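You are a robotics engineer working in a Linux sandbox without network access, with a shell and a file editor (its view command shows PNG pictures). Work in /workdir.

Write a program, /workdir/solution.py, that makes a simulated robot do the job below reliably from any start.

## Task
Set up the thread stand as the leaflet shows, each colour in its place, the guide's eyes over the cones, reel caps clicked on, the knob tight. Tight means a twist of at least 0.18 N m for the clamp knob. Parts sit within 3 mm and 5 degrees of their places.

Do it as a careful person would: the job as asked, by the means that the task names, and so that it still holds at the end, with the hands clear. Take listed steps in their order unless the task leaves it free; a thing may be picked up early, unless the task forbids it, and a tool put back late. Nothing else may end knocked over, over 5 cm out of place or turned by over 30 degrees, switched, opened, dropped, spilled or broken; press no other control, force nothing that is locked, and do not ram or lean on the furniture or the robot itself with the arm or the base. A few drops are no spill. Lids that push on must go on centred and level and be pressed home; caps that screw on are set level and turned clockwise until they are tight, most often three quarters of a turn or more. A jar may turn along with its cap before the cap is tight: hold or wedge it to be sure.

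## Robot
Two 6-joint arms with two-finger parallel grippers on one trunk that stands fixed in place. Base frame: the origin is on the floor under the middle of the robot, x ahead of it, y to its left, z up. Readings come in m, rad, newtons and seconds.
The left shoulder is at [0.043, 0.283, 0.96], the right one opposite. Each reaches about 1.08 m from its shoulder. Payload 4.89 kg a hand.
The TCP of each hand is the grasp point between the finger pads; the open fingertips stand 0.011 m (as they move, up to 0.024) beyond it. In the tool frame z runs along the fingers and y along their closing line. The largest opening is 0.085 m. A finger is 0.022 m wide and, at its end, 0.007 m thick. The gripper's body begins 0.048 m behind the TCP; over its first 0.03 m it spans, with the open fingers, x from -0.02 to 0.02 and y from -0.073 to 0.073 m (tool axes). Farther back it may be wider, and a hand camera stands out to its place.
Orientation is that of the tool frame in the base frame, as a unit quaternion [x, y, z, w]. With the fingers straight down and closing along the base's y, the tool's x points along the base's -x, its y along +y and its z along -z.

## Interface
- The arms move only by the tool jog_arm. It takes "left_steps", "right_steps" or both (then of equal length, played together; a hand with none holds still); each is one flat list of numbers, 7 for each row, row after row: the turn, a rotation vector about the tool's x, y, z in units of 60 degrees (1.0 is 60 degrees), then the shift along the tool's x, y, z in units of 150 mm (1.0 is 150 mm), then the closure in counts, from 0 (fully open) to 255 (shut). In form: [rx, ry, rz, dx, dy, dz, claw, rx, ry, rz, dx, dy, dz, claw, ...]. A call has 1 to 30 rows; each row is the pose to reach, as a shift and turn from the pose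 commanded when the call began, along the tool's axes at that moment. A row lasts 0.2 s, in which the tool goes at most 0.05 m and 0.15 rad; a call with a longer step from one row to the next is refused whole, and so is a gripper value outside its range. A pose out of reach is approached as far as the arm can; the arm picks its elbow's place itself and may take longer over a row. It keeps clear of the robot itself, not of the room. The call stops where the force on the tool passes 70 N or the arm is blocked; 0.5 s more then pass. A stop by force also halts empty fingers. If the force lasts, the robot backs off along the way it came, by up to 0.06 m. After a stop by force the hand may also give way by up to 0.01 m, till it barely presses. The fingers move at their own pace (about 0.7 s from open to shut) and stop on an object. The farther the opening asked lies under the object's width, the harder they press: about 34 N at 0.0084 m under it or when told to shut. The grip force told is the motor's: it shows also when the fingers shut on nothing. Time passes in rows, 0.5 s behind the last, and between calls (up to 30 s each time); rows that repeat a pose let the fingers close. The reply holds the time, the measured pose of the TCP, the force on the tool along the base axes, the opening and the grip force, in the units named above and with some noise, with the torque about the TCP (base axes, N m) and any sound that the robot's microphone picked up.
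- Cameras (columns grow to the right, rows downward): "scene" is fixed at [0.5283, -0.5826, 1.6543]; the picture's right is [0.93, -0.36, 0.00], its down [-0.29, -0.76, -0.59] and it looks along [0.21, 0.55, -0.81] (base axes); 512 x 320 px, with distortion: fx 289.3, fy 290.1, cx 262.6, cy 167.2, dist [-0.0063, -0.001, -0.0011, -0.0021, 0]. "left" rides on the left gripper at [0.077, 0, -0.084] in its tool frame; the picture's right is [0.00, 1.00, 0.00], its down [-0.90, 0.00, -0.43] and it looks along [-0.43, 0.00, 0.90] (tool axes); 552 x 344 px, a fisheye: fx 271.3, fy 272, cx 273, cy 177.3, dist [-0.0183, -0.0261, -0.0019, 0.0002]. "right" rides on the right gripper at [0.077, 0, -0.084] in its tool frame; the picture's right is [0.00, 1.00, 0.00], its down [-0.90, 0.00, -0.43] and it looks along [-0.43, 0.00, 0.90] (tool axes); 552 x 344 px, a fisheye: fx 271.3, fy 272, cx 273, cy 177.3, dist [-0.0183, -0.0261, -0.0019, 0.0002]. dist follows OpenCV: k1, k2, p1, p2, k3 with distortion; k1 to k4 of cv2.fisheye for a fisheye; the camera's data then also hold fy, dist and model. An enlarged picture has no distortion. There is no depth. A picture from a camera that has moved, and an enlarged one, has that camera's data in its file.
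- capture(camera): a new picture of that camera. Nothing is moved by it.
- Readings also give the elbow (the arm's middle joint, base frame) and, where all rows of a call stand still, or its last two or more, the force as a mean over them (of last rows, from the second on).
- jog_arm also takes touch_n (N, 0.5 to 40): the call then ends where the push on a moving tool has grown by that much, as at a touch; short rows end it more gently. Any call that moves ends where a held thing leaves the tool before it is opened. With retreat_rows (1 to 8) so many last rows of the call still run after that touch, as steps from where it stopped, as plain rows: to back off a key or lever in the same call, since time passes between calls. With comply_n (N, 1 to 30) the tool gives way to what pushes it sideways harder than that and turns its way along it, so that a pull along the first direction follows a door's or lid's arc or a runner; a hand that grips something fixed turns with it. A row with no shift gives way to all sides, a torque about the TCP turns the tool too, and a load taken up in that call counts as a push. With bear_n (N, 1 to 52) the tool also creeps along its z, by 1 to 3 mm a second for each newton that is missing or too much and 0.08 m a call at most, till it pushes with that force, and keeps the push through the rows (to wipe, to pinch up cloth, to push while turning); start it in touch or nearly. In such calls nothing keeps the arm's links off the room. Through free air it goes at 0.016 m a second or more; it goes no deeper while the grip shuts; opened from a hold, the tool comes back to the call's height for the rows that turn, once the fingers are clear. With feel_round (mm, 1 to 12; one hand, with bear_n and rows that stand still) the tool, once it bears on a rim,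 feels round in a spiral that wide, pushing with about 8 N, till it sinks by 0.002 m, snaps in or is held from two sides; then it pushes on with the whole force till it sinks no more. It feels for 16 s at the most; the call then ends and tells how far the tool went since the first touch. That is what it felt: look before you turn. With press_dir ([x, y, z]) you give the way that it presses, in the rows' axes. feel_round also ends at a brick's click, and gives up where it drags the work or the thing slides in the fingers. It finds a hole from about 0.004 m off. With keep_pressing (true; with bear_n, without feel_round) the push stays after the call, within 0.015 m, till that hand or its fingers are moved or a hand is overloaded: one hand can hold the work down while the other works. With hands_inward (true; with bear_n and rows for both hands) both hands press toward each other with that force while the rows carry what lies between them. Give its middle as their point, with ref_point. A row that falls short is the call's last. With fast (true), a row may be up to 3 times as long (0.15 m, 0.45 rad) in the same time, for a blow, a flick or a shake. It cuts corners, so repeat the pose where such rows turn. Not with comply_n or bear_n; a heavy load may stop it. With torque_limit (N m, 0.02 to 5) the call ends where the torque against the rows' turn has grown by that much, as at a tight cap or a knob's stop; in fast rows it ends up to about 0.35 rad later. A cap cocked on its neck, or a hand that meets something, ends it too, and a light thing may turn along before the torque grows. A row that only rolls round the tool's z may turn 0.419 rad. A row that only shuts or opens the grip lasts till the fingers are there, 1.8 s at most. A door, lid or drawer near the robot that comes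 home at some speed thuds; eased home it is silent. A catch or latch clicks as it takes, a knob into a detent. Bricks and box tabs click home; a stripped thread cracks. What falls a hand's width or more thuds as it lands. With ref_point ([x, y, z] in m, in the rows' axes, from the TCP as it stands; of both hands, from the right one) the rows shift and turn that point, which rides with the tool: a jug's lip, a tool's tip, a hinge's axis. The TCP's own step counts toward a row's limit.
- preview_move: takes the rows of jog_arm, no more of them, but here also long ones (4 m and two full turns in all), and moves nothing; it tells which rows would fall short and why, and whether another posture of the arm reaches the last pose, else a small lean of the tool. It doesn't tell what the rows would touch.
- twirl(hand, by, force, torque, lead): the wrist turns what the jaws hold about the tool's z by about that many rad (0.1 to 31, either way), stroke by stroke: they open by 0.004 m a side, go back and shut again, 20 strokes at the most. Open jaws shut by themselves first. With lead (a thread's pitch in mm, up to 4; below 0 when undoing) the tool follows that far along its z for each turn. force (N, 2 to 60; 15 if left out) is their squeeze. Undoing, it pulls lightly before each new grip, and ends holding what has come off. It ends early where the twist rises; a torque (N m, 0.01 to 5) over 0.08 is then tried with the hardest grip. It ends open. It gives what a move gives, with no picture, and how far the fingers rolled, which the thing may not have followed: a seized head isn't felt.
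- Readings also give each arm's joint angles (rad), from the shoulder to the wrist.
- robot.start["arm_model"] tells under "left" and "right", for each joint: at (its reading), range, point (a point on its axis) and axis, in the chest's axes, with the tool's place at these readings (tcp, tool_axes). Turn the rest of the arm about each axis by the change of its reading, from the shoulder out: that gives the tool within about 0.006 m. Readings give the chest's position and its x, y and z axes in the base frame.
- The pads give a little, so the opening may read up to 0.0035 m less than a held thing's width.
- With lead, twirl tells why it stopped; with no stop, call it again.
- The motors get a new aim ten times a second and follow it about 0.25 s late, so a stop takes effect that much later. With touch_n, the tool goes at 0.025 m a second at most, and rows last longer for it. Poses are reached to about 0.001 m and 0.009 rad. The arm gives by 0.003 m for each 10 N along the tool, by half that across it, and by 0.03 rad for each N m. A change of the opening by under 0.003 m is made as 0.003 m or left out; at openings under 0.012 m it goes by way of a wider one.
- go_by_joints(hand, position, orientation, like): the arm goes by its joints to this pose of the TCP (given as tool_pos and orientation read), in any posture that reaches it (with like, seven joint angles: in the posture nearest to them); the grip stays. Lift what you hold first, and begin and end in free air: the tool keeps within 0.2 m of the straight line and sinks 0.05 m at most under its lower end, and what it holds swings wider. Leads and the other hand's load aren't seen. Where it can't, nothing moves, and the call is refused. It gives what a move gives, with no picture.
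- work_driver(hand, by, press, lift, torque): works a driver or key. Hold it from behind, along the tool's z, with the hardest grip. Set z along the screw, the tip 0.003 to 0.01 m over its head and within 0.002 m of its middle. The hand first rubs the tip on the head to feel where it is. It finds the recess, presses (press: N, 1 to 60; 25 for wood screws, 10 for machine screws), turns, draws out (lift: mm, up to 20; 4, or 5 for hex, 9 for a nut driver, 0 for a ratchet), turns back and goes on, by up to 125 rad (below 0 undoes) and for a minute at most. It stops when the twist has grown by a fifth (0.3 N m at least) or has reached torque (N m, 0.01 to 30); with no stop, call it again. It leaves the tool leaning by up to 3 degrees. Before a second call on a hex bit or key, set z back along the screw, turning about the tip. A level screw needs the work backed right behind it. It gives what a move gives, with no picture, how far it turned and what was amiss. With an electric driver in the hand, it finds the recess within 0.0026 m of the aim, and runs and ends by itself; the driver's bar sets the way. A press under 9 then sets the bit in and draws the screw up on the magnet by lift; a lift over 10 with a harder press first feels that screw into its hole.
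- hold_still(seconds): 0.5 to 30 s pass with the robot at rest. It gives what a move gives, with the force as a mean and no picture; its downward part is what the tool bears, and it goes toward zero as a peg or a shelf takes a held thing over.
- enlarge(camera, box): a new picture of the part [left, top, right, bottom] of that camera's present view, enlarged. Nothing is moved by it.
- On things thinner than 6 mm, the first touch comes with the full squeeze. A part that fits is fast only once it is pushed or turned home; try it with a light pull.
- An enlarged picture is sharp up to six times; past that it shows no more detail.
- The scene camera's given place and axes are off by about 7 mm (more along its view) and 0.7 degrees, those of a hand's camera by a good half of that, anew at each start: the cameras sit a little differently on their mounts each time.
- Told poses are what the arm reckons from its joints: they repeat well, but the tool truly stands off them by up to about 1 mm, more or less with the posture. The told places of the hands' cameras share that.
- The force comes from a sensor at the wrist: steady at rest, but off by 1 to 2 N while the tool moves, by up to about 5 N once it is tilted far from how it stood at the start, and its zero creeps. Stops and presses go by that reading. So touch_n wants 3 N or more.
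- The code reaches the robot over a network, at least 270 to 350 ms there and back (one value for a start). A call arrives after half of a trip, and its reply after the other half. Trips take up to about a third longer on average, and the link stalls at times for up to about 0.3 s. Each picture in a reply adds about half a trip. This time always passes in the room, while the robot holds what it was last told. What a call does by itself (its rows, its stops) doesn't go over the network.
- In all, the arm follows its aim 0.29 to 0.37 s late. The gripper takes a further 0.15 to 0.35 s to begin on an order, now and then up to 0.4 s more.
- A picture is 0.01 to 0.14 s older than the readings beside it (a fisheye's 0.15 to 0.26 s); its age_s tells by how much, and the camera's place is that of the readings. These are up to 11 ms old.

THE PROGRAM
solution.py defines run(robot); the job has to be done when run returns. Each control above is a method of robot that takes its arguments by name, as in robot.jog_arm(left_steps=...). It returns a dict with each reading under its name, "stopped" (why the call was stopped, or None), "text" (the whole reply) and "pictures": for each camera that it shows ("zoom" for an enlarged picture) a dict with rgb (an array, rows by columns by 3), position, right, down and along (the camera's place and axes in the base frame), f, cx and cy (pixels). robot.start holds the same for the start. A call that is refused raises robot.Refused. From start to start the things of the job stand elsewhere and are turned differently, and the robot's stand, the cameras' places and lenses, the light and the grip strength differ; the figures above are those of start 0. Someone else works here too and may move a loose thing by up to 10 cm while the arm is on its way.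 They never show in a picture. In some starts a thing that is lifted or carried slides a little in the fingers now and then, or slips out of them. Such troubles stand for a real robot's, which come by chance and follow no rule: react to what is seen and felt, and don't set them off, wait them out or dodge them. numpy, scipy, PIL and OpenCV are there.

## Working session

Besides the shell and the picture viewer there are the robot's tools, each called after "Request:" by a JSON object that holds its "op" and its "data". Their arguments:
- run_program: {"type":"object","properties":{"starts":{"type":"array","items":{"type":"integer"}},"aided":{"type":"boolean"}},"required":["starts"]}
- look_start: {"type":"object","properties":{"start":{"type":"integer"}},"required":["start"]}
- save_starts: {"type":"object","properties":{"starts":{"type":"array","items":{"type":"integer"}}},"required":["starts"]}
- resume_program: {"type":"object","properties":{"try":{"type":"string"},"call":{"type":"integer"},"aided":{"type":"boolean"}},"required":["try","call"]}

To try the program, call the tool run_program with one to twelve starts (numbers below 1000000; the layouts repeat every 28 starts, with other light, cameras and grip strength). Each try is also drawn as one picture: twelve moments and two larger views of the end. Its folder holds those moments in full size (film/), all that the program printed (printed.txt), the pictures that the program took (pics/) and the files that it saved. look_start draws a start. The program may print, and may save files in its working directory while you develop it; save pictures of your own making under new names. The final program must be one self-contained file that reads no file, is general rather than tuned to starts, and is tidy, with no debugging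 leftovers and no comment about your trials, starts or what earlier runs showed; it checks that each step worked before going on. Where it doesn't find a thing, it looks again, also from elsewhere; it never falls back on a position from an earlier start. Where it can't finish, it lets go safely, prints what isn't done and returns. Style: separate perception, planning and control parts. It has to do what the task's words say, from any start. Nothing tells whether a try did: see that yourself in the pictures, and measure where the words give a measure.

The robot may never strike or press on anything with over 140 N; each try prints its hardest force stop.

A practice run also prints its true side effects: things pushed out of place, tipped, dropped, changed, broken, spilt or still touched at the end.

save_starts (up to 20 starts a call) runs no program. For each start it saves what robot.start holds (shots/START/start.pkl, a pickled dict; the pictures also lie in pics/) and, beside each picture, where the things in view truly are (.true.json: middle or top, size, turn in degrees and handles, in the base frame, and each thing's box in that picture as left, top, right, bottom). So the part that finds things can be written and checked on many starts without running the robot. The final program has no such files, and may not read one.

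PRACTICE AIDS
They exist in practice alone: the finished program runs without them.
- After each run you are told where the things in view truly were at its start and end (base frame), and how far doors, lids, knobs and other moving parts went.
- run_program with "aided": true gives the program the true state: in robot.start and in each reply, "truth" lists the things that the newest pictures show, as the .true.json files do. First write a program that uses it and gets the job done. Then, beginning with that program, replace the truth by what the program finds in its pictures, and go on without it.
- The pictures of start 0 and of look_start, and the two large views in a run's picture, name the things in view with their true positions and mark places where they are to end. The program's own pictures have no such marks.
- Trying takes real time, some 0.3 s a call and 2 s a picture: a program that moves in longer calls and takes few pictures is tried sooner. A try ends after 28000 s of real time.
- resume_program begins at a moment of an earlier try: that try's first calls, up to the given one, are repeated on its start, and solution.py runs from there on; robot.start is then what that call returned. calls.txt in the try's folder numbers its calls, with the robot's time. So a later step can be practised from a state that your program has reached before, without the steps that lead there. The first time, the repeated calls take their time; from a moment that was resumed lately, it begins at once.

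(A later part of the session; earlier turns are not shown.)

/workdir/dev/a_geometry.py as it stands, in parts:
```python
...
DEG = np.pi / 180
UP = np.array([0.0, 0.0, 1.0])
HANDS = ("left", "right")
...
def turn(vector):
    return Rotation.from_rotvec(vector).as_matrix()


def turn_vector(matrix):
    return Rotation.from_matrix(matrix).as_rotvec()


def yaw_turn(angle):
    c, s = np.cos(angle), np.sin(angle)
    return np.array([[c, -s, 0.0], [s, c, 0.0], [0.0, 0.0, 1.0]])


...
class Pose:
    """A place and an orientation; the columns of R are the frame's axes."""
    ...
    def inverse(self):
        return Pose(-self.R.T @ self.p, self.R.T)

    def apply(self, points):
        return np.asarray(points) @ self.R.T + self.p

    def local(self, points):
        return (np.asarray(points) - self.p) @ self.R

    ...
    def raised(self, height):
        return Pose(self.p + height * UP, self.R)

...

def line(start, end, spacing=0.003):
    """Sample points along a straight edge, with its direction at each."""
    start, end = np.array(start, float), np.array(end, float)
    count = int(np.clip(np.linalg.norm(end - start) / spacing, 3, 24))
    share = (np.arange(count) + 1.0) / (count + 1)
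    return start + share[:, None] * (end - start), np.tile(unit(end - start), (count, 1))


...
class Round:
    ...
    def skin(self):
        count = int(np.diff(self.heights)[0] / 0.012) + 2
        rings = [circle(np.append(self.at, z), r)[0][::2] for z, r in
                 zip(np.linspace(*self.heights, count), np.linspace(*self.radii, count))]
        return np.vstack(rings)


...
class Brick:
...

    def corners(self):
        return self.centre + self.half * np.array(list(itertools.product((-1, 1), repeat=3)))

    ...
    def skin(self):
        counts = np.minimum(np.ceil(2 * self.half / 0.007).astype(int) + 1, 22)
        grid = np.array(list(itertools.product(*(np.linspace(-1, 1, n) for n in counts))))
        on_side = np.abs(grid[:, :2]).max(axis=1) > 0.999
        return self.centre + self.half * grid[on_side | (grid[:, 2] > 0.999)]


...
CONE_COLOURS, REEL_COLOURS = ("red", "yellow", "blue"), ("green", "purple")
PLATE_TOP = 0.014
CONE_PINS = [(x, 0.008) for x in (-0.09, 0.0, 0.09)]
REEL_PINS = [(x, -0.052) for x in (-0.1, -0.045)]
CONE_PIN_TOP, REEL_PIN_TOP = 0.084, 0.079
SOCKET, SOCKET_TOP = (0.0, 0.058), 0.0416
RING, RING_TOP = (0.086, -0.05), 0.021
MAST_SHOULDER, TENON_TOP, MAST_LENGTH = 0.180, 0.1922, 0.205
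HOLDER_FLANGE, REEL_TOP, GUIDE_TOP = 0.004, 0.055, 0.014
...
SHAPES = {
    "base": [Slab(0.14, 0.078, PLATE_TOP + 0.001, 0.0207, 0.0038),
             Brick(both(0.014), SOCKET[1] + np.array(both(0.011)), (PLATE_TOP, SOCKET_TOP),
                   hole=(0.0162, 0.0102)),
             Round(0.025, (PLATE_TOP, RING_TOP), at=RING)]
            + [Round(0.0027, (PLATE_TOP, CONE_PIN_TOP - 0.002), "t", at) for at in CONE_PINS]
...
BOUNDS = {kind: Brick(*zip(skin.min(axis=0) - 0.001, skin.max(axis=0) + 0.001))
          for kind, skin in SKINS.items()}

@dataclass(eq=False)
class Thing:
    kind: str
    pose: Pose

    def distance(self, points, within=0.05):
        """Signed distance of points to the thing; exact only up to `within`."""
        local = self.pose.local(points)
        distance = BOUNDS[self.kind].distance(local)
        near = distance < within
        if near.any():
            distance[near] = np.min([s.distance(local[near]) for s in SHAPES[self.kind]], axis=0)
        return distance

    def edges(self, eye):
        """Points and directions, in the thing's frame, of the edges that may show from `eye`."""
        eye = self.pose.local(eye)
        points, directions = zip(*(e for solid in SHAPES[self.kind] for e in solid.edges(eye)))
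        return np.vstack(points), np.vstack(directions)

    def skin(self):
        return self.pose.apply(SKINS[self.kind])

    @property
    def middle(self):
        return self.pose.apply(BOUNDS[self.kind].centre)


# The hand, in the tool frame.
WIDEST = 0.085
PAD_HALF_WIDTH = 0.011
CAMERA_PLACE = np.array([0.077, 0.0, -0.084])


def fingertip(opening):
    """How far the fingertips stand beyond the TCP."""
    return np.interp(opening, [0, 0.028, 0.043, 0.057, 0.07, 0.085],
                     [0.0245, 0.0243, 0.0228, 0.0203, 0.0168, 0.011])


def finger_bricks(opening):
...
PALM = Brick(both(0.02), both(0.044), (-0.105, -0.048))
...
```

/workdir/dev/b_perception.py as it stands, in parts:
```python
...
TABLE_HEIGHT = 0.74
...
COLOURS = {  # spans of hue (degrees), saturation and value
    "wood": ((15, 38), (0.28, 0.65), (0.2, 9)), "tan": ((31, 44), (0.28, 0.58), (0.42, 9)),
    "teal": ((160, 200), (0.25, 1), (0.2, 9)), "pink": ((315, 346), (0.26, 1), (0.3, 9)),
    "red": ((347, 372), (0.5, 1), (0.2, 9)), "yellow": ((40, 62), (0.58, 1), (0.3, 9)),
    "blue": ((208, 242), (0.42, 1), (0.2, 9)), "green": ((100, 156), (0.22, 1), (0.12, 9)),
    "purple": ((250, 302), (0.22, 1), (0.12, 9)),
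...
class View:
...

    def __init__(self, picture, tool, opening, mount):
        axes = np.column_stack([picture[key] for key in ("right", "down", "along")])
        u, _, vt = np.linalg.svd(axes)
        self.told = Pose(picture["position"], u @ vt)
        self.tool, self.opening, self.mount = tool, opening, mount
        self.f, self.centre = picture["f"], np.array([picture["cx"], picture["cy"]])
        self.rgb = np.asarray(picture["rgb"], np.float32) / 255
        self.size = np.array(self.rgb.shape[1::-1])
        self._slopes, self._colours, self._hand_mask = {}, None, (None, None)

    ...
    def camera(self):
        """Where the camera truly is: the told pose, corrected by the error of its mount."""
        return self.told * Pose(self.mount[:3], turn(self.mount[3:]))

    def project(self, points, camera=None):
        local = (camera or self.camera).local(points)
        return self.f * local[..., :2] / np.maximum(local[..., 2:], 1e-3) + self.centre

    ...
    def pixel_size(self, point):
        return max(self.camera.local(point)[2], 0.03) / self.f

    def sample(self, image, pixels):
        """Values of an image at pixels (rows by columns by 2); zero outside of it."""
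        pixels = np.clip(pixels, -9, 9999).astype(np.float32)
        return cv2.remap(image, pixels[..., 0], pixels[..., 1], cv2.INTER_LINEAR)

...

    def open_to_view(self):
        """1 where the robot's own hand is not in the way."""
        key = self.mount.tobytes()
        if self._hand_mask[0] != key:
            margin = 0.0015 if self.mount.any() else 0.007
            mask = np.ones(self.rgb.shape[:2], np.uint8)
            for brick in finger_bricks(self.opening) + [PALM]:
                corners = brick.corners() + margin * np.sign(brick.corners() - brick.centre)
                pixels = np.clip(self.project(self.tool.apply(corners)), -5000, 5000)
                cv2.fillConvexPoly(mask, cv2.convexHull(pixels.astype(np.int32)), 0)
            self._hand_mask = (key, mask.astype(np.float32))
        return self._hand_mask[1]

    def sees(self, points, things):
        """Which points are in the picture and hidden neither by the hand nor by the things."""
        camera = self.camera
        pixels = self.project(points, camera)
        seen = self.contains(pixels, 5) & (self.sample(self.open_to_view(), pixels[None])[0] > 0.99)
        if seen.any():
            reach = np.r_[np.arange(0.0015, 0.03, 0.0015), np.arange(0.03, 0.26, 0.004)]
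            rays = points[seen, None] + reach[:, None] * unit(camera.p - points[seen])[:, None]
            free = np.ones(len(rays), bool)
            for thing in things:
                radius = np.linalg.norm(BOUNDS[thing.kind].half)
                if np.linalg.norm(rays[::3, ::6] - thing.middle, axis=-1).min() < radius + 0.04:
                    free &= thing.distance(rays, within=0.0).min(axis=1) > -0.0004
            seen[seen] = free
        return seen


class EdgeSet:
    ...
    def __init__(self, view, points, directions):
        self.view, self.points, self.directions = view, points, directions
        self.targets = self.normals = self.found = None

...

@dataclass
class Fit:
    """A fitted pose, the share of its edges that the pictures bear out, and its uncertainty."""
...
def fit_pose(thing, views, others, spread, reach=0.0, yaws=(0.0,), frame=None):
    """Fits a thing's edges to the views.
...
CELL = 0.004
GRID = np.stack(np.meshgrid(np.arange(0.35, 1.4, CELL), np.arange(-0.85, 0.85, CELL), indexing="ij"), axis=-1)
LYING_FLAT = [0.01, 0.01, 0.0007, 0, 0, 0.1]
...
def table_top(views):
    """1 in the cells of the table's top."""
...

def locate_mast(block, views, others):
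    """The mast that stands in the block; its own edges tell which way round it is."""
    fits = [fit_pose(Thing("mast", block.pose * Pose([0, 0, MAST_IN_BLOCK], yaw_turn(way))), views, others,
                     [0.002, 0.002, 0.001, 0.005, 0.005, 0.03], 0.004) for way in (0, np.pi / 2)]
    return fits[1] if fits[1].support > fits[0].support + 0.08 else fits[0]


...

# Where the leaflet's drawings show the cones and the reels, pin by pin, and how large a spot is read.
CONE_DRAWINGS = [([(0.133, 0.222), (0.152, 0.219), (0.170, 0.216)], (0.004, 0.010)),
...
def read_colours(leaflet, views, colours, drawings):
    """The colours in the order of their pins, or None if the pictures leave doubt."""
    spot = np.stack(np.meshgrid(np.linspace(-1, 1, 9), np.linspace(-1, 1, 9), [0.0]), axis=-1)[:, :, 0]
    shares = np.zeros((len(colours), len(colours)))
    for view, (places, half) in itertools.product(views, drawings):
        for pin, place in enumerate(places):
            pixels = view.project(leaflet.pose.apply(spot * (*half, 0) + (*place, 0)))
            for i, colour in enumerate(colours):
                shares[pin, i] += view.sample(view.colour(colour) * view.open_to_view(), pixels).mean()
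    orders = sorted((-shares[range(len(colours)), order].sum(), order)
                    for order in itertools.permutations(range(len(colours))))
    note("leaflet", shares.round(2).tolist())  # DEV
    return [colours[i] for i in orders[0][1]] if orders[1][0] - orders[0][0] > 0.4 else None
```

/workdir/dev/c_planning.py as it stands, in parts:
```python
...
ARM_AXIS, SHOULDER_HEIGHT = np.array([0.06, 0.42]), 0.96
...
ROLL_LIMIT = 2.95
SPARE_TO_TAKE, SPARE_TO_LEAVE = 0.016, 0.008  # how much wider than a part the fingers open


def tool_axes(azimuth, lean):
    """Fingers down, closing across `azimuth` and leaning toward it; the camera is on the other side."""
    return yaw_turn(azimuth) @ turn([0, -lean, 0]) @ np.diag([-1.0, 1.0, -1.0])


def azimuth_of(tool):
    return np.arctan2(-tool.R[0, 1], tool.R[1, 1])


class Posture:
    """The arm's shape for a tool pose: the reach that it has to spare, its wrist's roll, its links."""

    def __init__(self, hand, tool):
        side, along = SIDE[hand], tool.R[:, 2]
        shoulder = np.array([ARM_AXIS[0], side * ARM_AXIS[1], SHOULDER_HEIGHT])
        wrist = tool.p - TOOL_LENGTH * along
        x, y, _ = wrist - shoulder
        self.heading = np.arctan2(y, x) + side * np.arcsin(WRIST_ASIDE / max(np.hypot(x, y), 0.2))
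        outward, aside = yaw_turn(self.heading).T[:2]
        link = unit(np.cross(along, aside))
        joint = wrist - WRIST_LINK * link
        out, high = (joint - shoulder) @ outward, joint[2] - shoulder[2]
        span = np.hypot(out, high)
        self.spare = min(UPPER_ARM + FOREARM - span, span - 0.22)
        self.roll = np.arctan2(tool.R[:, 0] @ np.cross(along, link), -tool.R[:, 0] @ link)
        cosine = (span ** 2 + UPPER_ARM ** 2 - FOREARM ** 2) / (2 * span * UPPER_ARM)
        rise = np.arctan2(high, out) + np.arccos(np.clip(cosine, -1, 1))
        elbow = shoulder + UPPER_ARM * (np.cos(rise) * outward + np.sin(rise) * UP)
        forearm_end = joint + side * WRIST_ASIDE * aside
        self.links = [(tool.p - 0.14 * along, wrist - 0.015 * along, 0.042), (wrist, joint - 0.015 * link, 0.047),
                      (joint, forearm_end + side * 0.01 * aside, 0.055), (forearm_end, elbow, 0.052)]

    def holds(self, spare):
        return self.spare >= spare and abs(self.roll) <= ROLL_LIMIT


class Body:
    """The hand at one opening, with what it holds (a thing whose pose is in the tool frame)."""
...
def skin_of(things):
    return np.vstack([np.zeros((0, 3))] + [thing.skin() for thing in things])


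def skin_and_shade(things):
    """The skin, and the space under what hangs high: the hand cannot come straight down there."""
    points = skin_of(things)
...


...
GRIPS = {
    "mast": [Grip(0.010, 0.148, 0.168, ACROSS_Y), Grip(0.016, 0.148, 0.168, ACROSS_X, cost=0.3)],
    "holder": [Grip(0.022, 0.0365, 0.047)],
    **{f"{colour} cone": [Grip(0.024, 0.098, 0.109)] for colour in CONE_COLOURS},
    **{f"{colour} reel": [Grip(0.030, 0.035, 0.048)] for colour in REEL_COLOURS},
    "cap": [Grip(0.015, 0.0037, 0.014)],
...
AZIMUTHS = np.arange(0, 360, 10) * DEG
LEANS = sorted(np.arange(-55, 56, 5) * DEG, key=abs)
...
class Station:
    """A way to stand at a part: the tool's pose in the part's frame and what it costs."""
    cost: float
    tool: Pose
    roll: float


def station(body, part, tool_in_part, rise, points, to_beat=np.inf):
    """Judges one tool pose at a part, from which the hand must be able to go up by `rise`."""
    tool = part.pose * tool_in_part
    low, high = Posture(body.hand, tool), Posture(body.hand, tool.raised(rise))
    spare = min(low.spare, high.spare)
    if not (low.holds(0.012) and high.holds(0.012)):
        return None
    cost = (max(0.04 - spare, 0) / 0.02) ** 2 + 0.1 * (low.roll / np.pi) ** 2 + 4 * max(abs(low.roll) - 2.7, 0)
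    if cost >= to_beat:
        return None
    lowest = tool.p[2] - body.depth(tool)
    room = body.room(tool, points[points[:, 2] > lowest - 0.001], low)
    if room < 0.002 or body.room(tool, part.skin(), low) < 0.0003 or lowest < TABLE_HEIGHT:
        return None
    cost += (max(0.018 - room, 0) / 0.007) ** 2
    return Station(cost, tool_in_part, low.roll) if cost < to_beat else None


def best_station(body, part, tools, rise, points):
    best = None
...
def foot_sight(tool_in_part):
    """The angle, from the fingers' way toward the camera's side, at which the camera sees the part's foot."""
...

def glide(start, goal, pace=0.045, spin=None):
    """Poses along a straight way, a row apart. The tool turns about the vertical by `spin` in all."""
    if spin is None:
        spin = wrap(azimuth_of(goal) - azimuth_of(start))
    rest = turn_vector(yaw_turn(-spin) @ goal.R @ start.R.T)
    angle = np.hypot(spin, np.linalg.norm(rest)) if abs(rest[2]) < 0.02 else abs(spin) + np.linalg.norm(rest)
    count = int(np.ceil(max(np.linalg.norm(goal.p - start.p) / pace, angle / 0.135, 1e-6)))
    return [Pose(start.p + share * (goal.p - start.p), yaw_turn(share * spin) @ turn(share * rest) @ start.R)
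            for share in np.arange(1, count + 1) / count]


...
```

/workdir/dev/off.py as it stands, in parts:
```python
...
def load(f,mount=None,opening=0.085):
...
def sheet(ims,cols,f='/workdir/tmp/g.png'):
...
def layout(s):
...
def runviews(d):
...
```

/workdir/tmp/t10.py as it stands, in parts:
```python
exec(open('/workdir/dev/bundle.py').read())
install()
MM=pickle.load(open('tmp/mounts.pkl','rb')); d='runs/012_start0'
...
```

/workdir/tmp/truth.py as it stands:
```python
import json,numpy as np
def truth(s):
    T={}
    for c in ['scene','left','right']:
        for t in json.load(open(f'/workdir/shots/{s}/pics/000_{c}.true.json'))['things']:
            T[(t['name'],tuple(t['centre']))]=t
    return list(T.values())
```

```bash
cd /workdir; python - <<'EOF'
s=open('dev/b_perception.py').read()
s=s.replace("orders[1][0] - orders[0][0] > 0.4","orders[1][0] - orders[0][0] > 0.3")
s=s.replace('''    def __init__(self, picture, tool, opening, mount):
        axes''','''    def __init__(self, picture, tool, opening, mount, load=None):
        axes''')
s=s.replace('''        self.tool, self.opening, self.mount = tool, opening, mount
''','''        self.tool, self.opening, self.mount, self.load = tool, opening, mount, load
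''')
a=s.index("    def open_to_view(self):"); b=s.index("    def sees(self")
s=s[:a]+'''    def blank_out(self, mask, points):
        """Clears the mask where the convex hull of the points shows."""
        points = points[self.camera.local(points)[:, 2] > 0.002]
        if len(points) > 2:
            pixels = np.clip(self.project(points), -20000, 20000)
            cv2.fillConvexPoly(mask, cv2.convexHull(pixels.astype(np.int32)), 0)

    def open_to_view(self):
        """1 where the robot's own hand, and the load that is to be overlooked, are not in the way."""
        key = self.mount.tobytes()
        if self._hand_mask[0] != key:
            margin = 0.0015 if self.mount.any() else 0.007
            mask = np.ones(self.rgb.shape[:2], np.uint8)
            for brick in finger_bricks(self.opening) + [PALM]:
                self.blank_out(mask, self.tool.apply(brick.corners(margin)))
            if self.load:
                self.blank_out(mask, (self.tool * self.load.pose).apply(BOUNDS[self.load.kind].corners(0.005)))
            self._hand_mask = (key, mask.astype(np.float32))
        return self._hand_mask[1]

'''+s[b:]
a=s.index("def locate_mast("); b=s.index("# Where the leaflet's drawings")
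s=s[:a]+'''def locate_mast(pose, views, others):
    """The mast that stands near a pose; its edges tell which way round it is."""
    fits = [fit_pose(Thing("mast", pose * Pose(R=yaw_turn(way))), views, others,
                     [0.003, 0.003, 0.001, 0.005, 0.005, 0.03], 0.006) for way in (0, np.pi / 2)]
    return fits[1] if fits[1].support > fits[0].support + 0.08 else fits[0]


def locate_loose(thing, views, others):
    """Fits a thing again that should still be where it was."""
    others = [other for other in others if other is not thing]
    if thing.kind == "mast" and thing.pose.tilt < 0.3:
        return locate_mast(thing.pose, views, others)
    turns = thing.kind in ("base", "block", "guide", "leaflet") or thing.pose.tilt > 0.3
    return fit_pose(thing, views, others, LYING_FLAT[:5] + [0.05 * turns], 0.008)


def locate_held(held, view, others, height_known=False):
    """Fits the thing between the fingers; it may have slid along the pads and swung about their line."""
    pads = Pose(view.tool.apply([0, 0, 0.015]), yaw_turn(azimuth_of(view.tool)) @ turn([np.pi / 2, 0, 0]))
    thing = Thing(held.kind, view.tool * held.pose)
    firm = fit_pose(thing, [view], others, [0.0007, 0.0006, 0.0005, 0.006, 0.006, 0.008], frame=pads)
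    change = (thing.pose.inverse() * firm.pose)
    if firm.support > 0.7 and np.linalg.norm(change.p) < 0.002 and change.tilt < 1.2 * DEG:
        return firm
    spread = [0.002, 0.0005 if height_known else 0.004, 0.0005, 0.008, 0.008, 0.05]
    near = fit_pose(thing, [view], others, spread, frame=pads)
    far = fit_pose(thing, [view], others, spread, 0.012, np.arange(-8, 9) * 2 * DEG, pads)
    return max((firm.support + 0.05, 2, firm), (near.support + 0.04, 1, near), (far.support, 0, far))[2]


def strangers(view, things, place, top, radius=0.13):
    """The area of the largest coloured patch on the table near a place that no known thing accounts for."""
    unexplained = np.uint8(view.open_to_view())
    for thing in things:
        for solid in SHAPES[thing.kind]:
            view.blank_out(unexplained, thing.pose.apply(solid.skin()))
    margin = int(0.008 / view.pixel_size(place))
    unexplained = cv2.erode(unexplained, np.ones((2 * margin + 1, 2 * margin + 1)))
    coloured = np.max([view.colour(name) for name in COLOURS if name not in ("wood", "tan", "black")], axis=0)
    cells = view.project(np.dstack([GRID, np.full(top.shape, TABLE_HEIGHT)]))
    near = (np.linalg.norm(GRID - place[:2], axis=-1) < radius) * cv2.erode(top, np.ones((9, 9)))
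    patches = np.uint8(view.sample(coloured * unexplained, cells) * near > 0.5)
    count, _, sizes, _ = cv2.connectedComponentsWithStats(patches)
    return sizes[1:, cv2.CC_STAT_AREA].max() * CELL ** 2 if count > 1 else 0.0


'''+s[b:]
open('dev/b_perception.py','w').write(s)

s=open('dev/a_geometry.py').read()
s=s.replace('''    def corners(self):
        return self.centre + self.half * np''','''    def corners(self, margin=0.0):
        return self.centre + (self.half + margin) * np''')
s=s.replace('''def line(start, end''','''def tool_axes(azimuth, lean):
    """Fingers down, closing across `azimuth` and leaning toward it; the camera is on the other side."""
    return yaw_turn(azimuth) @ turn([0, -lean, 0]) @ np.diag([-1.0, 1.0, -1.0])


def azimuth_of(tool):
    return np.arctan2(-tool.R[0, 1], tool.R[1, 1])


def line(start, end''')
open('dev/a_geometry.py','w').write(s)

s=open('dev/c_planning.py').read()
a=s.index("def tool_axes("); b=s.index("class Posture:")
s=s[:a]+s[b:]
a=s.index("@dataclass\nclass Plan:"); b=s.index("def glide(")
s=s[:a]+'''@dataclass(eq=False)
class Place:
    """Where a part goes: its foot's pose on a host (None: the table), and how far over that it meets the host."""
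    kind: str
    host: str
    seat: Pose
    rise: float = 0.0

    def pose(self, things):
        hosts = [thing for thing in things if thing.kind == self.host]
        return hosts[0].pose * self.seat if hosts else self.seat


def assembly_places(cones, reels):
    """The leaflet's steps in their order."""
    def on_base(kind, at, seat, entry):
        return Place(kind, "base", Pose([*at, seat]), entry - seat)

    return ([on_base("mast", SOCKET, PLATE_TOP, SOCKET_TOP)]
            + [on_base("holder", pin, PLATE_TOP, CONE_PIN_TOP) for pin in CONE_PINS]
            + [on_base(f"{colour} cone", pin, PLATE_TOP + HOLDER_FLANGE, CONE_PIN_TOP)
               for colour, pin in zip(cones, CONE_PINS)]
            + [on_base(f"{colour} reel", pin, PLATE_TOP, REEL_PIN_TOP) for colour, pin in zip(reels, REEL_PINS)]
            + [on_base("cap", pin, PLATE_TOP + REEL_TOP, REEL_PIN_TOP) for pin in REEL_PINS]
            + [on_base("cushion", RING, PLATE_TOP, RING_TOP),
               Place("guide", "mast", Pose(MAST_SHOULDER * UP), MAST_LENGTH - MAST_SHOULDER),
               Place("knob", "guide", Pose(GUIDE_TOP * UP), MAST_LENGTH - MAST_SHOULDER - GUIDE_TOP)])


@dataclass
class Plan:
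    """How a part is taken and set down; it is let go `drop` over its place and slides down the rest."""
    cost: float
    part: Thing
    place: Place
    hand: str
    grip: Grip
    take: Pose
    put: Pose
    drop: float


def cheapest(plans):
    return min(filter(None, plans), key=lambda plan: plan.cost, default=None)


def ways_round(kind, tool_in_part):
    """The tool poses, in the part's frame, that hold it alike."""
    yaws = {"mast": (0, np.pi), "guide": (0,)}.get(kind, AZIMUTHS)
    return [Pose(R=yaw_turn(yaw)) * tool_in_part for yaw in yaws]


def plan_put(hand, grip, tool_in_part, place, drop, things, points):
    """The best way round in which to set down a part that is held so."""
    goal = Thing(place.kind, place.pose(things).raised(drop))
    return best_station(Body(hand, grip.width + SPARE_TO_LEAVE), goal, ways_round(place.kind, tool_in_part),
                        place.rise - drop + HOVER, points)


def plan_transfer(part, place, things, drop=0.0):
    """The cheapest way to bring a part to a place in one grip."""
    points = skin_and_shade([thing for thing in things if thing is not part])
    best = None
    for lean, grip, hand in itertools.product(LEANS, GRIPS[part.kind], HANDS):
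        cost = grip.cost + (lean / (28 * DEG)) ** 2 + drop / 0.015
        if (best and cost >= best.cost) or foot_sight(grip.tool(0, lean)) > 7 * DEG:
            continue
        for azimuth in grip.azimuths or (0,):
            tool = grip.tool(azimuth, lean)
            put = plan_put(hand, grip, tool, place, drop, things, points)
            take = put and best_station(Body(hand, grip.width + SPARE_TO_TAKE), part,
                                        [tool] if grip.azimuths else ways_round(part.kind, tool), LIFT, points)
            if take:
                best = cheapest([best, Plan(cost + take.cost + put.cost, part, place, hand, grip,
                                            take.tool, put.tool, drop)])
    return best


def free_spots(part, things, top, count=3):
    """Places on the table, near the part and within easy reach, with room for the hand round them."""
    free = cv2.erode(top, np.ones((3, 3)))
    points = skin_of(thing for thing in things if thing is not part)
    cells = np.clip(np.round((points[:, :2] - GRID[0, 0]) / CELL).astype(int), 0, np.array(top.shape) - 1)
    free[cells[:, 0], cells[:, 1]] = 0
    room = CELL * cv2.distanceTransform(np.uint8(free), cv2.DIST_L2, 5) - BOUNDS[part.kind].half[:2].max()
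    reach = np.hypot(GRID[..., 0] - ARM_AXIS[0], np.abs(GRID[..., 1]) - ARM_AXIS[1])
    cost = (20 * np.maximum(0.07 - room, 0) + 10 * np.maximum(reach - 0.74, 0)
            + np.linalg.norm(GRID - part.pose.p[:2], axis=-1) + np.where(room < 0.02, np.inf, 0))
    for _ in range(count):
        cell = np.unravel_index(cost.argmin(), cost.shape)
        if not np.isfinite(cost[cell]):
            return
        for yaw in np.arange(4 if part.kind == "guide" else 1) * np.pi / 2:
            yield Place(part.kind, None, Pose([*GRID[cell], TABLE_HEIGHT], yaw_turn(yaw)))
        cost[np.linalg.norm(GRID - GRID[cell], axis=-1) < 0.12] = np.inf


def plan_step(parts, place, things, top):
    """The cheapest way to bring one of the parts to its place: at once, or else to a better spot first."""
    drops = (0, 0.02) if place.kind.endswith(("reel", "holder")) else (0,)

    def direct(part, others):
        return cheapest(plan_transfer(part, place, others, drop) for drop in drops)

    best = cheapest(direct(part, things) for part in parts)
    if place.kind == "mast" or (best and best.cost < 5):
        return best
    for part in parts:
        for spot in free_spots(part, things, top):
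            onward = direct(Thing(part.kind, spot.seat), [thing for thing in things if thing is not part])
            first = onward and plan_transfer(part, spot, things)
            if first:
                first.cost = 0.5 * first.cost + onward.cost + 2
                best = cheapest([best, first])
    return best


@dataclass
class Strokes:
    """How the knob is screwed down: from this tool pose (in the knob's frame), clockwise by `sweep`."""
    cost: float
    hand: str
    tool: Pose
    sweep: float


def plan_strokes(knob, things):
    """The hand and the lean with which the knob can be turned far in each stroke."""
    points = skin_of(thing for thing in things if thing.kind not in ("knob", "mast"))
    grip, options = GRIPS["knob"][0], []
    for hand, lean in itertools.product(HANDS, np.arange(0, 46, 5) * DEG):
        body = Body(hand, grip.width + SPARE_TO_TAKE)
        stations = [station(body, knob, grip.tool(azimuth, lean), LIFT, points) for azimuth in AZIMUTHS]
        for first, steps in itertools.product(range(len(stations)), range(4, 16)):
            swept = [stations[first - i] for i in range(steps + 1)]
            if all(swept):
                sweep = steps * AZIMUTHS[1]
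                cost = max(s.cost for s in swept) + (lean / (35 * DEG)) ** 2 + np.pi / sweep
                options.append(Strokes(cost, hand, swept[0].tool, sweep))
    return cheapest(options)


'''+s[b:]
s=s.replace('''SPARE_TO_TAKE, SPARE_TO_LEAVE = 0.016, 0.008  # how much wider than a part the fingers open
''','''SPARE_TO_TAKE, SPARE_TO_LEAVE = 0.016, 0.008  # how much wider than a part the fingers open
LIFT, HOVER = 0.04, 0.016  # how far a part is lifted at first, and how far over its host it is looked at
''')
s=s.replace('''    tool: Pose
    roll: float
''','''    tool: Pose
''').replace("Station(cost, tool_in_part, low.roll)","Station(cost, tool_in_part)")
s+='''

def descent(top, bottom, marks):
    """Heights, a row apart, that pass the marks slowly."""
    heights = [top]
    while heights[-1] > bottom:
        near = min(abs(heights[-1] - mark) for mark in marks) < 0.008
        heights.append(max(heights[-1] - (0.0016 if near else 0.005), bottom))
    return heights[1:]


def search_pattern(pitch=0.0016):
    """Level shifts: none, then two rings."""
    return [np.zeros(3)] + [ring * pitch * yaw_turn(angle)[:, 0] for ring in (1, 2)
                            for angle in np.arange(6 * ring) * np.pi / (3 * ring)]
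'''
open('dev/c_planning.py','w').write(s)
EOF
cat > tmp/t6.py <<'EOF'
exec(open('/workdir/dev/off.py').read())
top=np.float32((GRID[...,0]>.58)&(GRID[...,0]<1.25)&(np.abs(GRID[...,1])<.62))
for s in range(int(sys.argv[1]),int(sys.argv[2])):
    T=layout(s); done=set(); out=[]; t0=time.time()
    for place in assembly_places(CONE_COLOURS,REEL_COLOURS):
        for k in range(3):
            parts=[t for t in T if t.kind==place.kind and t not in done]
            p=plan_step(parts,place,T,top)
            lean=p and np.arcsin(-p.take.R[2,0])/DEG
            if not p or p.cost>3.2 or p.drop or p.place is not place: out.append('%s:%s'%(place.kind[:3],'NONE' if not p else '%s%d/%.1f%s%s'%(p.hand[0].upper(),round(lean),p.cost,'d'*bool(p.drop),'' if p.place is place else '>'+str(np.round(p.place.seat.p[:2],2)))))
            part=p.part if p else parts[0]; part.pose=(p.place if p else place).pose(T)
            if not p or p.place is place: break
        done.add(part)
    k=plan_strokes(part,T)
    print(s,' '.join(out),'| strokes',k and '%s lean %.0f sweep %.0f'%(k.hand,np.arcsin(-k.tool.R[2,0])/DEG,k.sweep/DEG),'%.0fs'%(time.time()-t0),flush=True)
EOF
mv dev/e_job.py tmp/e_job_old.py; echo > dev/e_job.py
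(python tmp/t6.py 0 14 > tmp/o1.txt 2>&1 &  python tmp/t6.py 14 28 > tmp/o2.txt 2>&1; wait); cat tmp/o1.txt tmp/o2.txt
```

```text
0 pur:R0/1.4d gui:L20/3.2 | strokes left lean 25 sweep 120 24s
1 gre:R20/4.5d pur:R0/6.1>[ 0.7  -0.15] pur:L20/4.1d cus:L5/3.4 | strokes left lean 10 sweep 140 21s
2 pur:R10/1.6d cus:R5/3.8 | strokes right lean -0 sweep 150 17s
3 pur:R5/1.4d gui:R-35/3.8 | strokes right lean 35 sweep 90 12s
4 pur:R10/1.5d gui:L40/5.1 | strokes left lean 35 sweep 80 17s
5 pur:R0/1.4d | strokes left lean 25 sweep 110 14s
6 pur:R0/1.4d | strokes left lean 25 sweep 120 15s
7 pur:L0/1.4d | strokes left lean 20 sweep 120 14s
8 gre:R0/4.2>[ 0.67 -0.39] pur:L20/2.0d | strokes right lean 20 sweep 120 16s
9 pur:L30/4.2>[0.67 0.27] pur:R10/1.5d cus:NONE | strokes right lean -0 sweep 150 26s
10 pur:L0/1.4d | strokes right lean 25 sweep 120 16s
11 pur:R10/1.8d cus:NONE | strokes left lean 5 sweep 150 16s
12 pur:R0/1.4d cus:R15/3.1>[ 0.7  -0.23] | strokes right lean -0 sweep 150 19s
13 pur:R0/1.4d gui:R25/3.4 | strokes left lean 20 sweep 120 16s
14 pur:L15/1.6d | strokes left lean 15 sweep 150 22s
15 gre:R15/2.4d pur:R15/2.4d cus:R0/10.1>[ 0.76 -0.37] cus:L45/8.1 | strokes right lean 10 sweep 140 25s
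16 pur:R0/1.4d | strokes left lean 25 sweep 120 15s
17 pur:L0/1.4d | strokes right lean 25 sweep 100 14s
18 pur:R0/1.4d | strokes right lean 25 sweep 120 14s
19 hol:L-45/3.5 yel:L45/4.1 gre:R20/4.8d pur:R20/4.1d cus:NONE | strokes left lean 10 sweep 140 17s
20 pur:L25/2.1d | strokes right lean 25 sweep 110 16s
21 pur:L0/1.4d | strokes left lean 20 sweep 130 15s
22 pur:R0/1.4d gui:L40/5.1 | strokes right lean 35 sweep 90 19s
23 pur:R0/1.4d | strokes right lean 20 sweep 120 16s
24 pur:R0/1.4d | strokes right lean 20 sweep 110 16s
25 pur:R0/1.4d | strokes right lean 25 sweep 130 14s
26 pur:R0/1.4d | strokes right lean 20 sweep 110 14s
27 hol:L30/4.5>[0.77 0.21] pur:R0/1.4d | strokes left lean 30 sweep 90 18s
```

```bash
cd /workdir; cat > tmp/t15.py <<'EOF'
exec(open('/workdir/dev/off.py').read())
MM=pickle.load(open('tmp/mounts.pkl','rb')); d='runs/012_start0'
va=runviews(d)
for v in va: v.mount=MM[d][v.hand]
top=table_top(va[:4]); i,j=np.nonzero(top); print(GRID[i,j].min(0),GRID[i,j].max(0))
out=[]
for n,v in enumerate(va[12:],12):
    T=v.things+([Thing(v.held.kind,v.tool*v.held.pose)] if v.held else [])
    a=strangers(v,T,np.r_[v.tool.p[:2],.74],top)
    near=min([t for t in v.things],key=lambda t:np.linalg.norm(t.pose.p-v.tool.p))
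    b=strangers(v,[t for t in T if t is not near],np.r_[v.tool.p[:2],.74],top)
    out.append('%d:%.0f/%s%.0f'%(n,1e6*a,near.kind[:3],1e6*b))
    if v.held:
        f=locate_held(v.held,v,v.things); c=(v.tool*v.held.pose); print(n,v.held.kind,'%.2f'%f.support,f.count,np.round(1000*((v.tool.inverse()*f.pose).p-v.held.pose.p),1),'%.1f'%((c.inverse()*f.pose).tilt/DEG))
print(' '.join(out))
EOF
python tmp/t15.py
```

```text
[ 0.566 -0.626] [1.278 0.666]
13 mast 0.89 81 [-1.2 -0.5  0.1] 0.2
16 holder 0.81 50 [ 0.4 -0.1  0.3] 0.3
19 holder 0.81 47 [-3.5  0.2  5.5] 3.5
22 holder 0.98 52 [ 0.7 -0.5 -0.2] 0.4
25 red cone 0.95 87 [-0.9  0.1 -0.1] 0.6
28 yellow cone 0.96 89 [-0.4 -0.2  0.1] 0.2
31 blue cone 0.91 90 [-1.7 -0.1  0.5] 0.6
34 green reel 0.79 100 [ 1.5 -0.2 -0.9] 0.2
37 purple reel 0.86 98 [ 0.8 -0.4 -1.2] 0.4
40 cap 0.98 13 [ 0.3 -0.1 -0.1] 0.0
43 cap 0.98 15 [ 0.1  0.1 -0.1] 0.0
46 cushion 0.96 48 [ 2.5 -0.1 -2. ] 0.6
49 guide 0.98 58 [-0.   0.2  0.5] 0.1
12:0/mas32 13:0/bas31664 14:0/mas1264 15:0/hol2784 16:0/mas0 17:0/hol0 18:0/hol2432 19:0/mas0 20:0/hol0 21:0/hol2848 22:0/hol0 23:0/hol0 24:0/red3920 25:0/hol0 26:0/red0 27:0/yel5376 28:0/hol0 29:0/yel80 30:0/blu5648 31:0/hol0 32:0/blu128 33:0/gre2384 34:0/red0 35:0/gre0 36:0/pur2160 37:0/gre0 38:0/pur0 39:0/cap0 40:0/gre0 41:0/cap0 42:0/cap0 43:0/cap0 44:0/cap0 45:0/cus1792 46:0/blu0 47:0/cus0 48:0/gui3472 49:0/cap0 50:0/gui48
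```

```bash
cd /workdir; python - <<'EOF'
s=open('dev/c_planning.py').read()
s=s.replace("np.abs(GRID[..., 1]) - ARM_AXIS[1])\n    cost = (20 * np.maximum(0.07 - room, 0) + 10 * np.maximum(reach - 0.74, 0)","np.abs(GRID[..., 1]) + ARM_AXIS[1])\n    cost = (20 * np.maximum(0.06 - room, 0) + 10 * np.maximum(reach - 0.82, 0)")
s=s.replace("near the part and within easy reach, with room","near the part and within reach of both arms, with room")
s=s.replace("drop / 0.015","drop / 0.0075").replace("top, count=3","top, count=4").replace("axis=-1) < 0.12] = np.inf","axis=-1) < 0.09] = np.inf")
open('dev/c_planning.py','w').write(s)
s=open('tmp/t10.py').read()
s=s.replace("exec(open('/workdir/dev/bundle.py').read())\ninstall()","exec(open('/workdir/dev/off.py').read())")
s=s.replace("    else:\n        t=min","    elif k=='prior':\n        t=Thing(v.held.kind,v.tool*v.held.pose)\n    else:\n        t=min")
open('tmp/t10.py','w').write(s)
EOF
python tmp/t10.py 16:held 19:held 22:held 16:prior 19:prior 22:prior; for s in 1 9 11; do python tmp/t6.py $s $((s+1)); done & for s in 15 19 8; do python tmp/t6.py $s $((s+1)); done; wait
```

```text
16 holder 0.8075412 50 [ 0.4136 -0.1473  0.2911] [0.2471 0.1516 0.0001]
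19 holder 0.8117164 47 [-3.5002  0.2465  5.5296] [ 2.395  -2.5191 -0.0013]
22 holder 0.98189574 52 [ 0.6928 -0.475  -0.2451] [-0.1332  0.3674  0.0005]
15 pur:R15/3.7 cus:R0/5.3>[0.67 0.07] cus:L5/3.3 | strokes right lean 10 sweep 140 20s
1 gre:R20/5.8d pur:R0/7.5>[ 0.63 -0.05] pur:L20/5.5d cus:L5/3.4 | strokes left lean 10 sweep 140 28s
19 hol:L-45/3.5 yel:L45/4.1 gre:R25/4.8>[0.65 0.08] pur:R20/5.4d cus:R0/6.7>[0.65 0.08] cus:L5/4.7 | strokes left lean 10 sweep 140 27s
9 pur:L30/5.3>[ 0.7  -0.08] cus:R0/4.5>[0.66 0.04] | strokes right lean -0 sweep 150 26s
8 gre:R0/4.0>[ 0.8  -0.13] | strokes right lean 20 sweep 120 14s
11 cus:R0/6.3>[ 0.71 -0.08] cus:L5/4.3 | strokes left lean 5 sweep 150 17s
```

View /workdir/tmp/g.png

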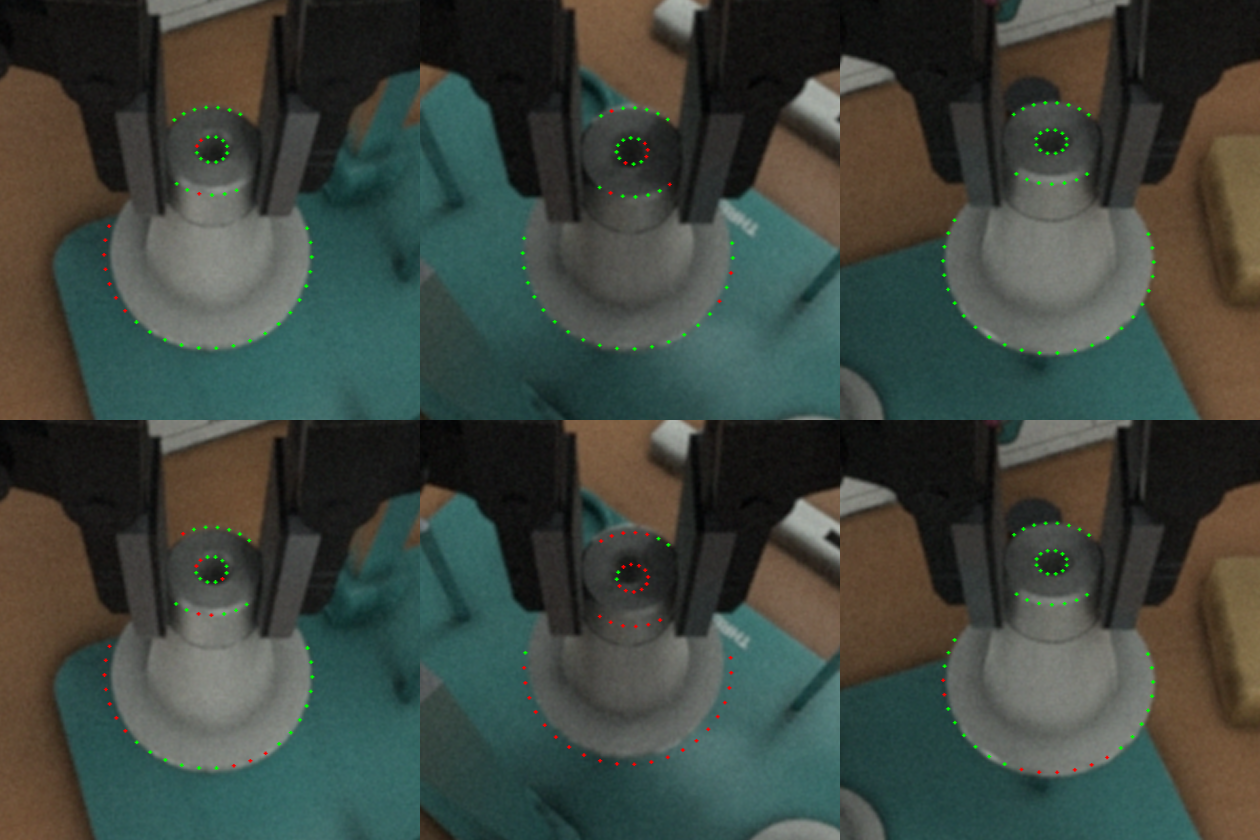

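```bash
cd /workdir; cat > tmp/t16.py <<'EOF'
exec(open('/workdir/dev/off.py').read())
MM=pickle.load(open('tmp/mounts.pkl','rb')); d='runs/012_start0'
va=runviews(d); ims=[]
for v in va: v.mount=MM[d][v.hand]
for i in (16,19,22,15,18,21):
    v=va[i]; t=Thing(v.held.kind,v.tool*v.held.pose) if v.held else min([t for t in v.things if t.kind=='holder'],key=lambda t:np.linalg.norm(t.pose.p-v.tool.p))
    c=v.project(t.middle); r=0.036/v.pixel_size(t.middle); s=420/(2*r); A=np.float32([[s,0,210-s*c[0]],[0,s,210-s*c[1]]])
    ims.append(cv2.warpAffine((np.clip(v.rgb[:,:,::-1]*1.5,0,1)*255).astype(np.uint8),A,(420,420),flags=cv2.INTER_CUBIC)[::-1,::-1])
    if v.held:
        f=fit_pose(t,[v],v.things,[.004,.004,.004,.05,.05,0],0.004); print(i,f.support,np.round(1000*(v.tool.local(f.pose.p)-v.held.pose.p),1),np.round(turn_vector(v.tool.R.T@f.pose.R@t.pose.R.T@v.tool.R)/DEG,1),v.opening)
sheet(ims,3)
EOF
python tmp/t16.py; grep -n "== holder" -A16 runs/012_start0/log.txt | grep jog | cut -c1-230 | head -24
```

```text
16 0.80361795 [ 0.2 -0.7  1.6] [0.1 1.  0. ] 0.0207
19 0.85447055 [-4.   0.5  6.9] [-0.2  4.2 -0. ] 0.0207
22 0.9807034 [ 0.9 -0.5 -0.4] [ 0.4  0.4 -0. ] 0.0221
107-  jog right 22 {} None p [ 0.4182 -0.4989  1.1183] off [-1.8  1.1 -1.7] F [-0.3 -0.5 -0.5] M [ 0.08 -0.03 -0.02] open 0.0241 
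108-  jog left 19 {} None p [0.642  0.265  0.8349] off [ 0.4258  0.9039 -0.7122] F [ 1.1 -0.2  0.1] M [0.01 0.18 0.01] open 0.0381 
111-  jog left 2 {} None p [0.6425 0.2651 0.8227] off [ 0.5834  1.1247 -0.4728] F [0.4 0.5 0.2] M [-0.08  0.06  0.02] open 0.0381 
112-  jog left 5 {'touch_n': 4.0} None p [0.6421 0.2648 0.801 ] off [ 0.1834  0.8247 -0.1728] F [0.9 0.3 0.6] M [-0.04  0.13  0.  ] open 0.0381 
113-  jog left 1 {} None p [0.6421 0.2648 0.8011] off [ 0.1834  0.8247 -0.0728] F [0.8 0.2 0.7] M [-0.03  0.13  0.  ] open 0.0207 
114-  jog left 3 {} None p [0.6422 0.2649 0.8206] off [ 0.2834  0.9247 -0.5728] F [ 0.6  0.4 -0.6] M [-0.07  0.1  -0.01] open 0.0207 
115-  jog left 15 {} None p [0.8016 0.1242 0.8989] off [ 0.244   0.6603 -0.2989] F [0.3 0.2 0.3] M [-0.04  0.05  0.  ] open 0.0207 
119-  jog left 2 {} None p [0.8    0.125  0.8921] off [0.1192 0.7303 0.3954] F [0.2 0.7 0.4] M [-0.11  0.05  0.  ] open 0.0207 
120-  jog left 17 {'touch_n': 5.0} stopped in row 4 (left hand): the force on the tool changed by as much as was asked; the commanded pose now lies on the row's line, as far along as the tool got p [0.8006 0.1247 0.8825] off [ 0.7
122-  jog left 4 {'bear_n': 10, 'feel_round': 4, 'press_dir': [0.0008520017040034094, -0.008202016404032815, 0.9999659999320005]} stopped in row 4 (left hand): it sank and bears again, or is held from two sides; the commanded pose
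176-  jog left 22 {} None p [0.6825 0.3648 0.8363] off [ 0.1913 -0.3017  0.1107] F [ 0.4  0.3 -0.1] M [-0.05  0.06  0.  ] open 0.0381 
179-  jog left 2 {} None p [0.683  0.3659 0.8238] off [ 0.2446  0.6785 -0.1291] F [ 0.3  0.5 -0.4] M [-0.08  0.06  0.01] open 0.0381 
180-  jog left 5 {'touch_n': 4.0} None p [0.6829 0.3655 0.8021] off [0.1446 0.2785 0.1709] F [ 0.3  0.7 -0.7] M [-0.11  0.06  0.02] open 0.0381 
181-  jog left 1 {} None p [0.6829 0.3654 0.8021] off [0.1446 0.1785 0.1709] F [ 0.3  0.5 -0.2] M [-0.07  0.06  0.01] open 0.0207 
182-  jog left 3 {} None p [0.6828 0.3654 0.822 ] off [0.0446 0.1785 0.0709] F [ 0.8  0.2 -0.8] M [-0.05  0.12 -0.01] open 0.0207 
183-  jog left 28 {} None p [0.8057 0.0323 0.9207] off [ 0.1044  0.0569 -0.3931] F [ 0.   0.4 -0.4] M [-0.06  0.01 -0.01] open 0.0207 
184-  jog left 2 {} None p [0.806  0.0325 0.9009] off [0.4044 0.2569 0.2256] F [ 0.9  0.6 -0.4] M [-0.08  0.15 -0.02] open 0.0207 
188-  jog left 2 {} None p [0.8076 0.0343 0.8935] off [ 0.2694 -0.2606 -0.5388] F [ 0.3  0.1 -1.2] M [-0.01  0.06  0.  ] open 0.0207 
189-  jog left 16 {'touch_n': 5.0} None p [0.8077 0.0345 0.8159] off [ 0.3694 -0.0606  1.8612] F [0.4 1.2 2.7] M [-0.11  0.18  0.  ] open 0.0207 
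191-  jog left 8 {'touch_n': 10} stopped in row 5 (left hand): the force on the tool changed by as much as was asked; the commanded pose now lies on the row's line, as far along as the tool got p [0.8077 0.0344 0.8159] off [ 0.369
219-  jog left 28 {} None p [0.7997 0.3205 0.9559] off [0.0343 0.0058 0.9154] F [ 0.9  0.3 -0.6] M [-0.05  0.13  0.  ] open 0.0375 
220-  jog left 5 {} None p [0.7992 0.3208 0.8368] off [-0.4657  0.3058  0.4206] F [ 0.1 -0.2 -1.4] M [0.01 0.01 0.  ] open 0.0375 
223-  jog left 2 {} None p [0.7998 0.3209 0.8243] off [-0.1998  0.465   0.3127] F [ 0.7  0.  -0.6] M [-0.01  0.12 -0.01] open 0.0375 
224-  jog left 5 {'touch_n': 4.0} None p [0.8    0.3208 0.8029] off [0.0002 0.365  0.9127] F [ 0.9 -0.2 -1. ] M [0.02 0.14 0.  ] open 0.0375 
```

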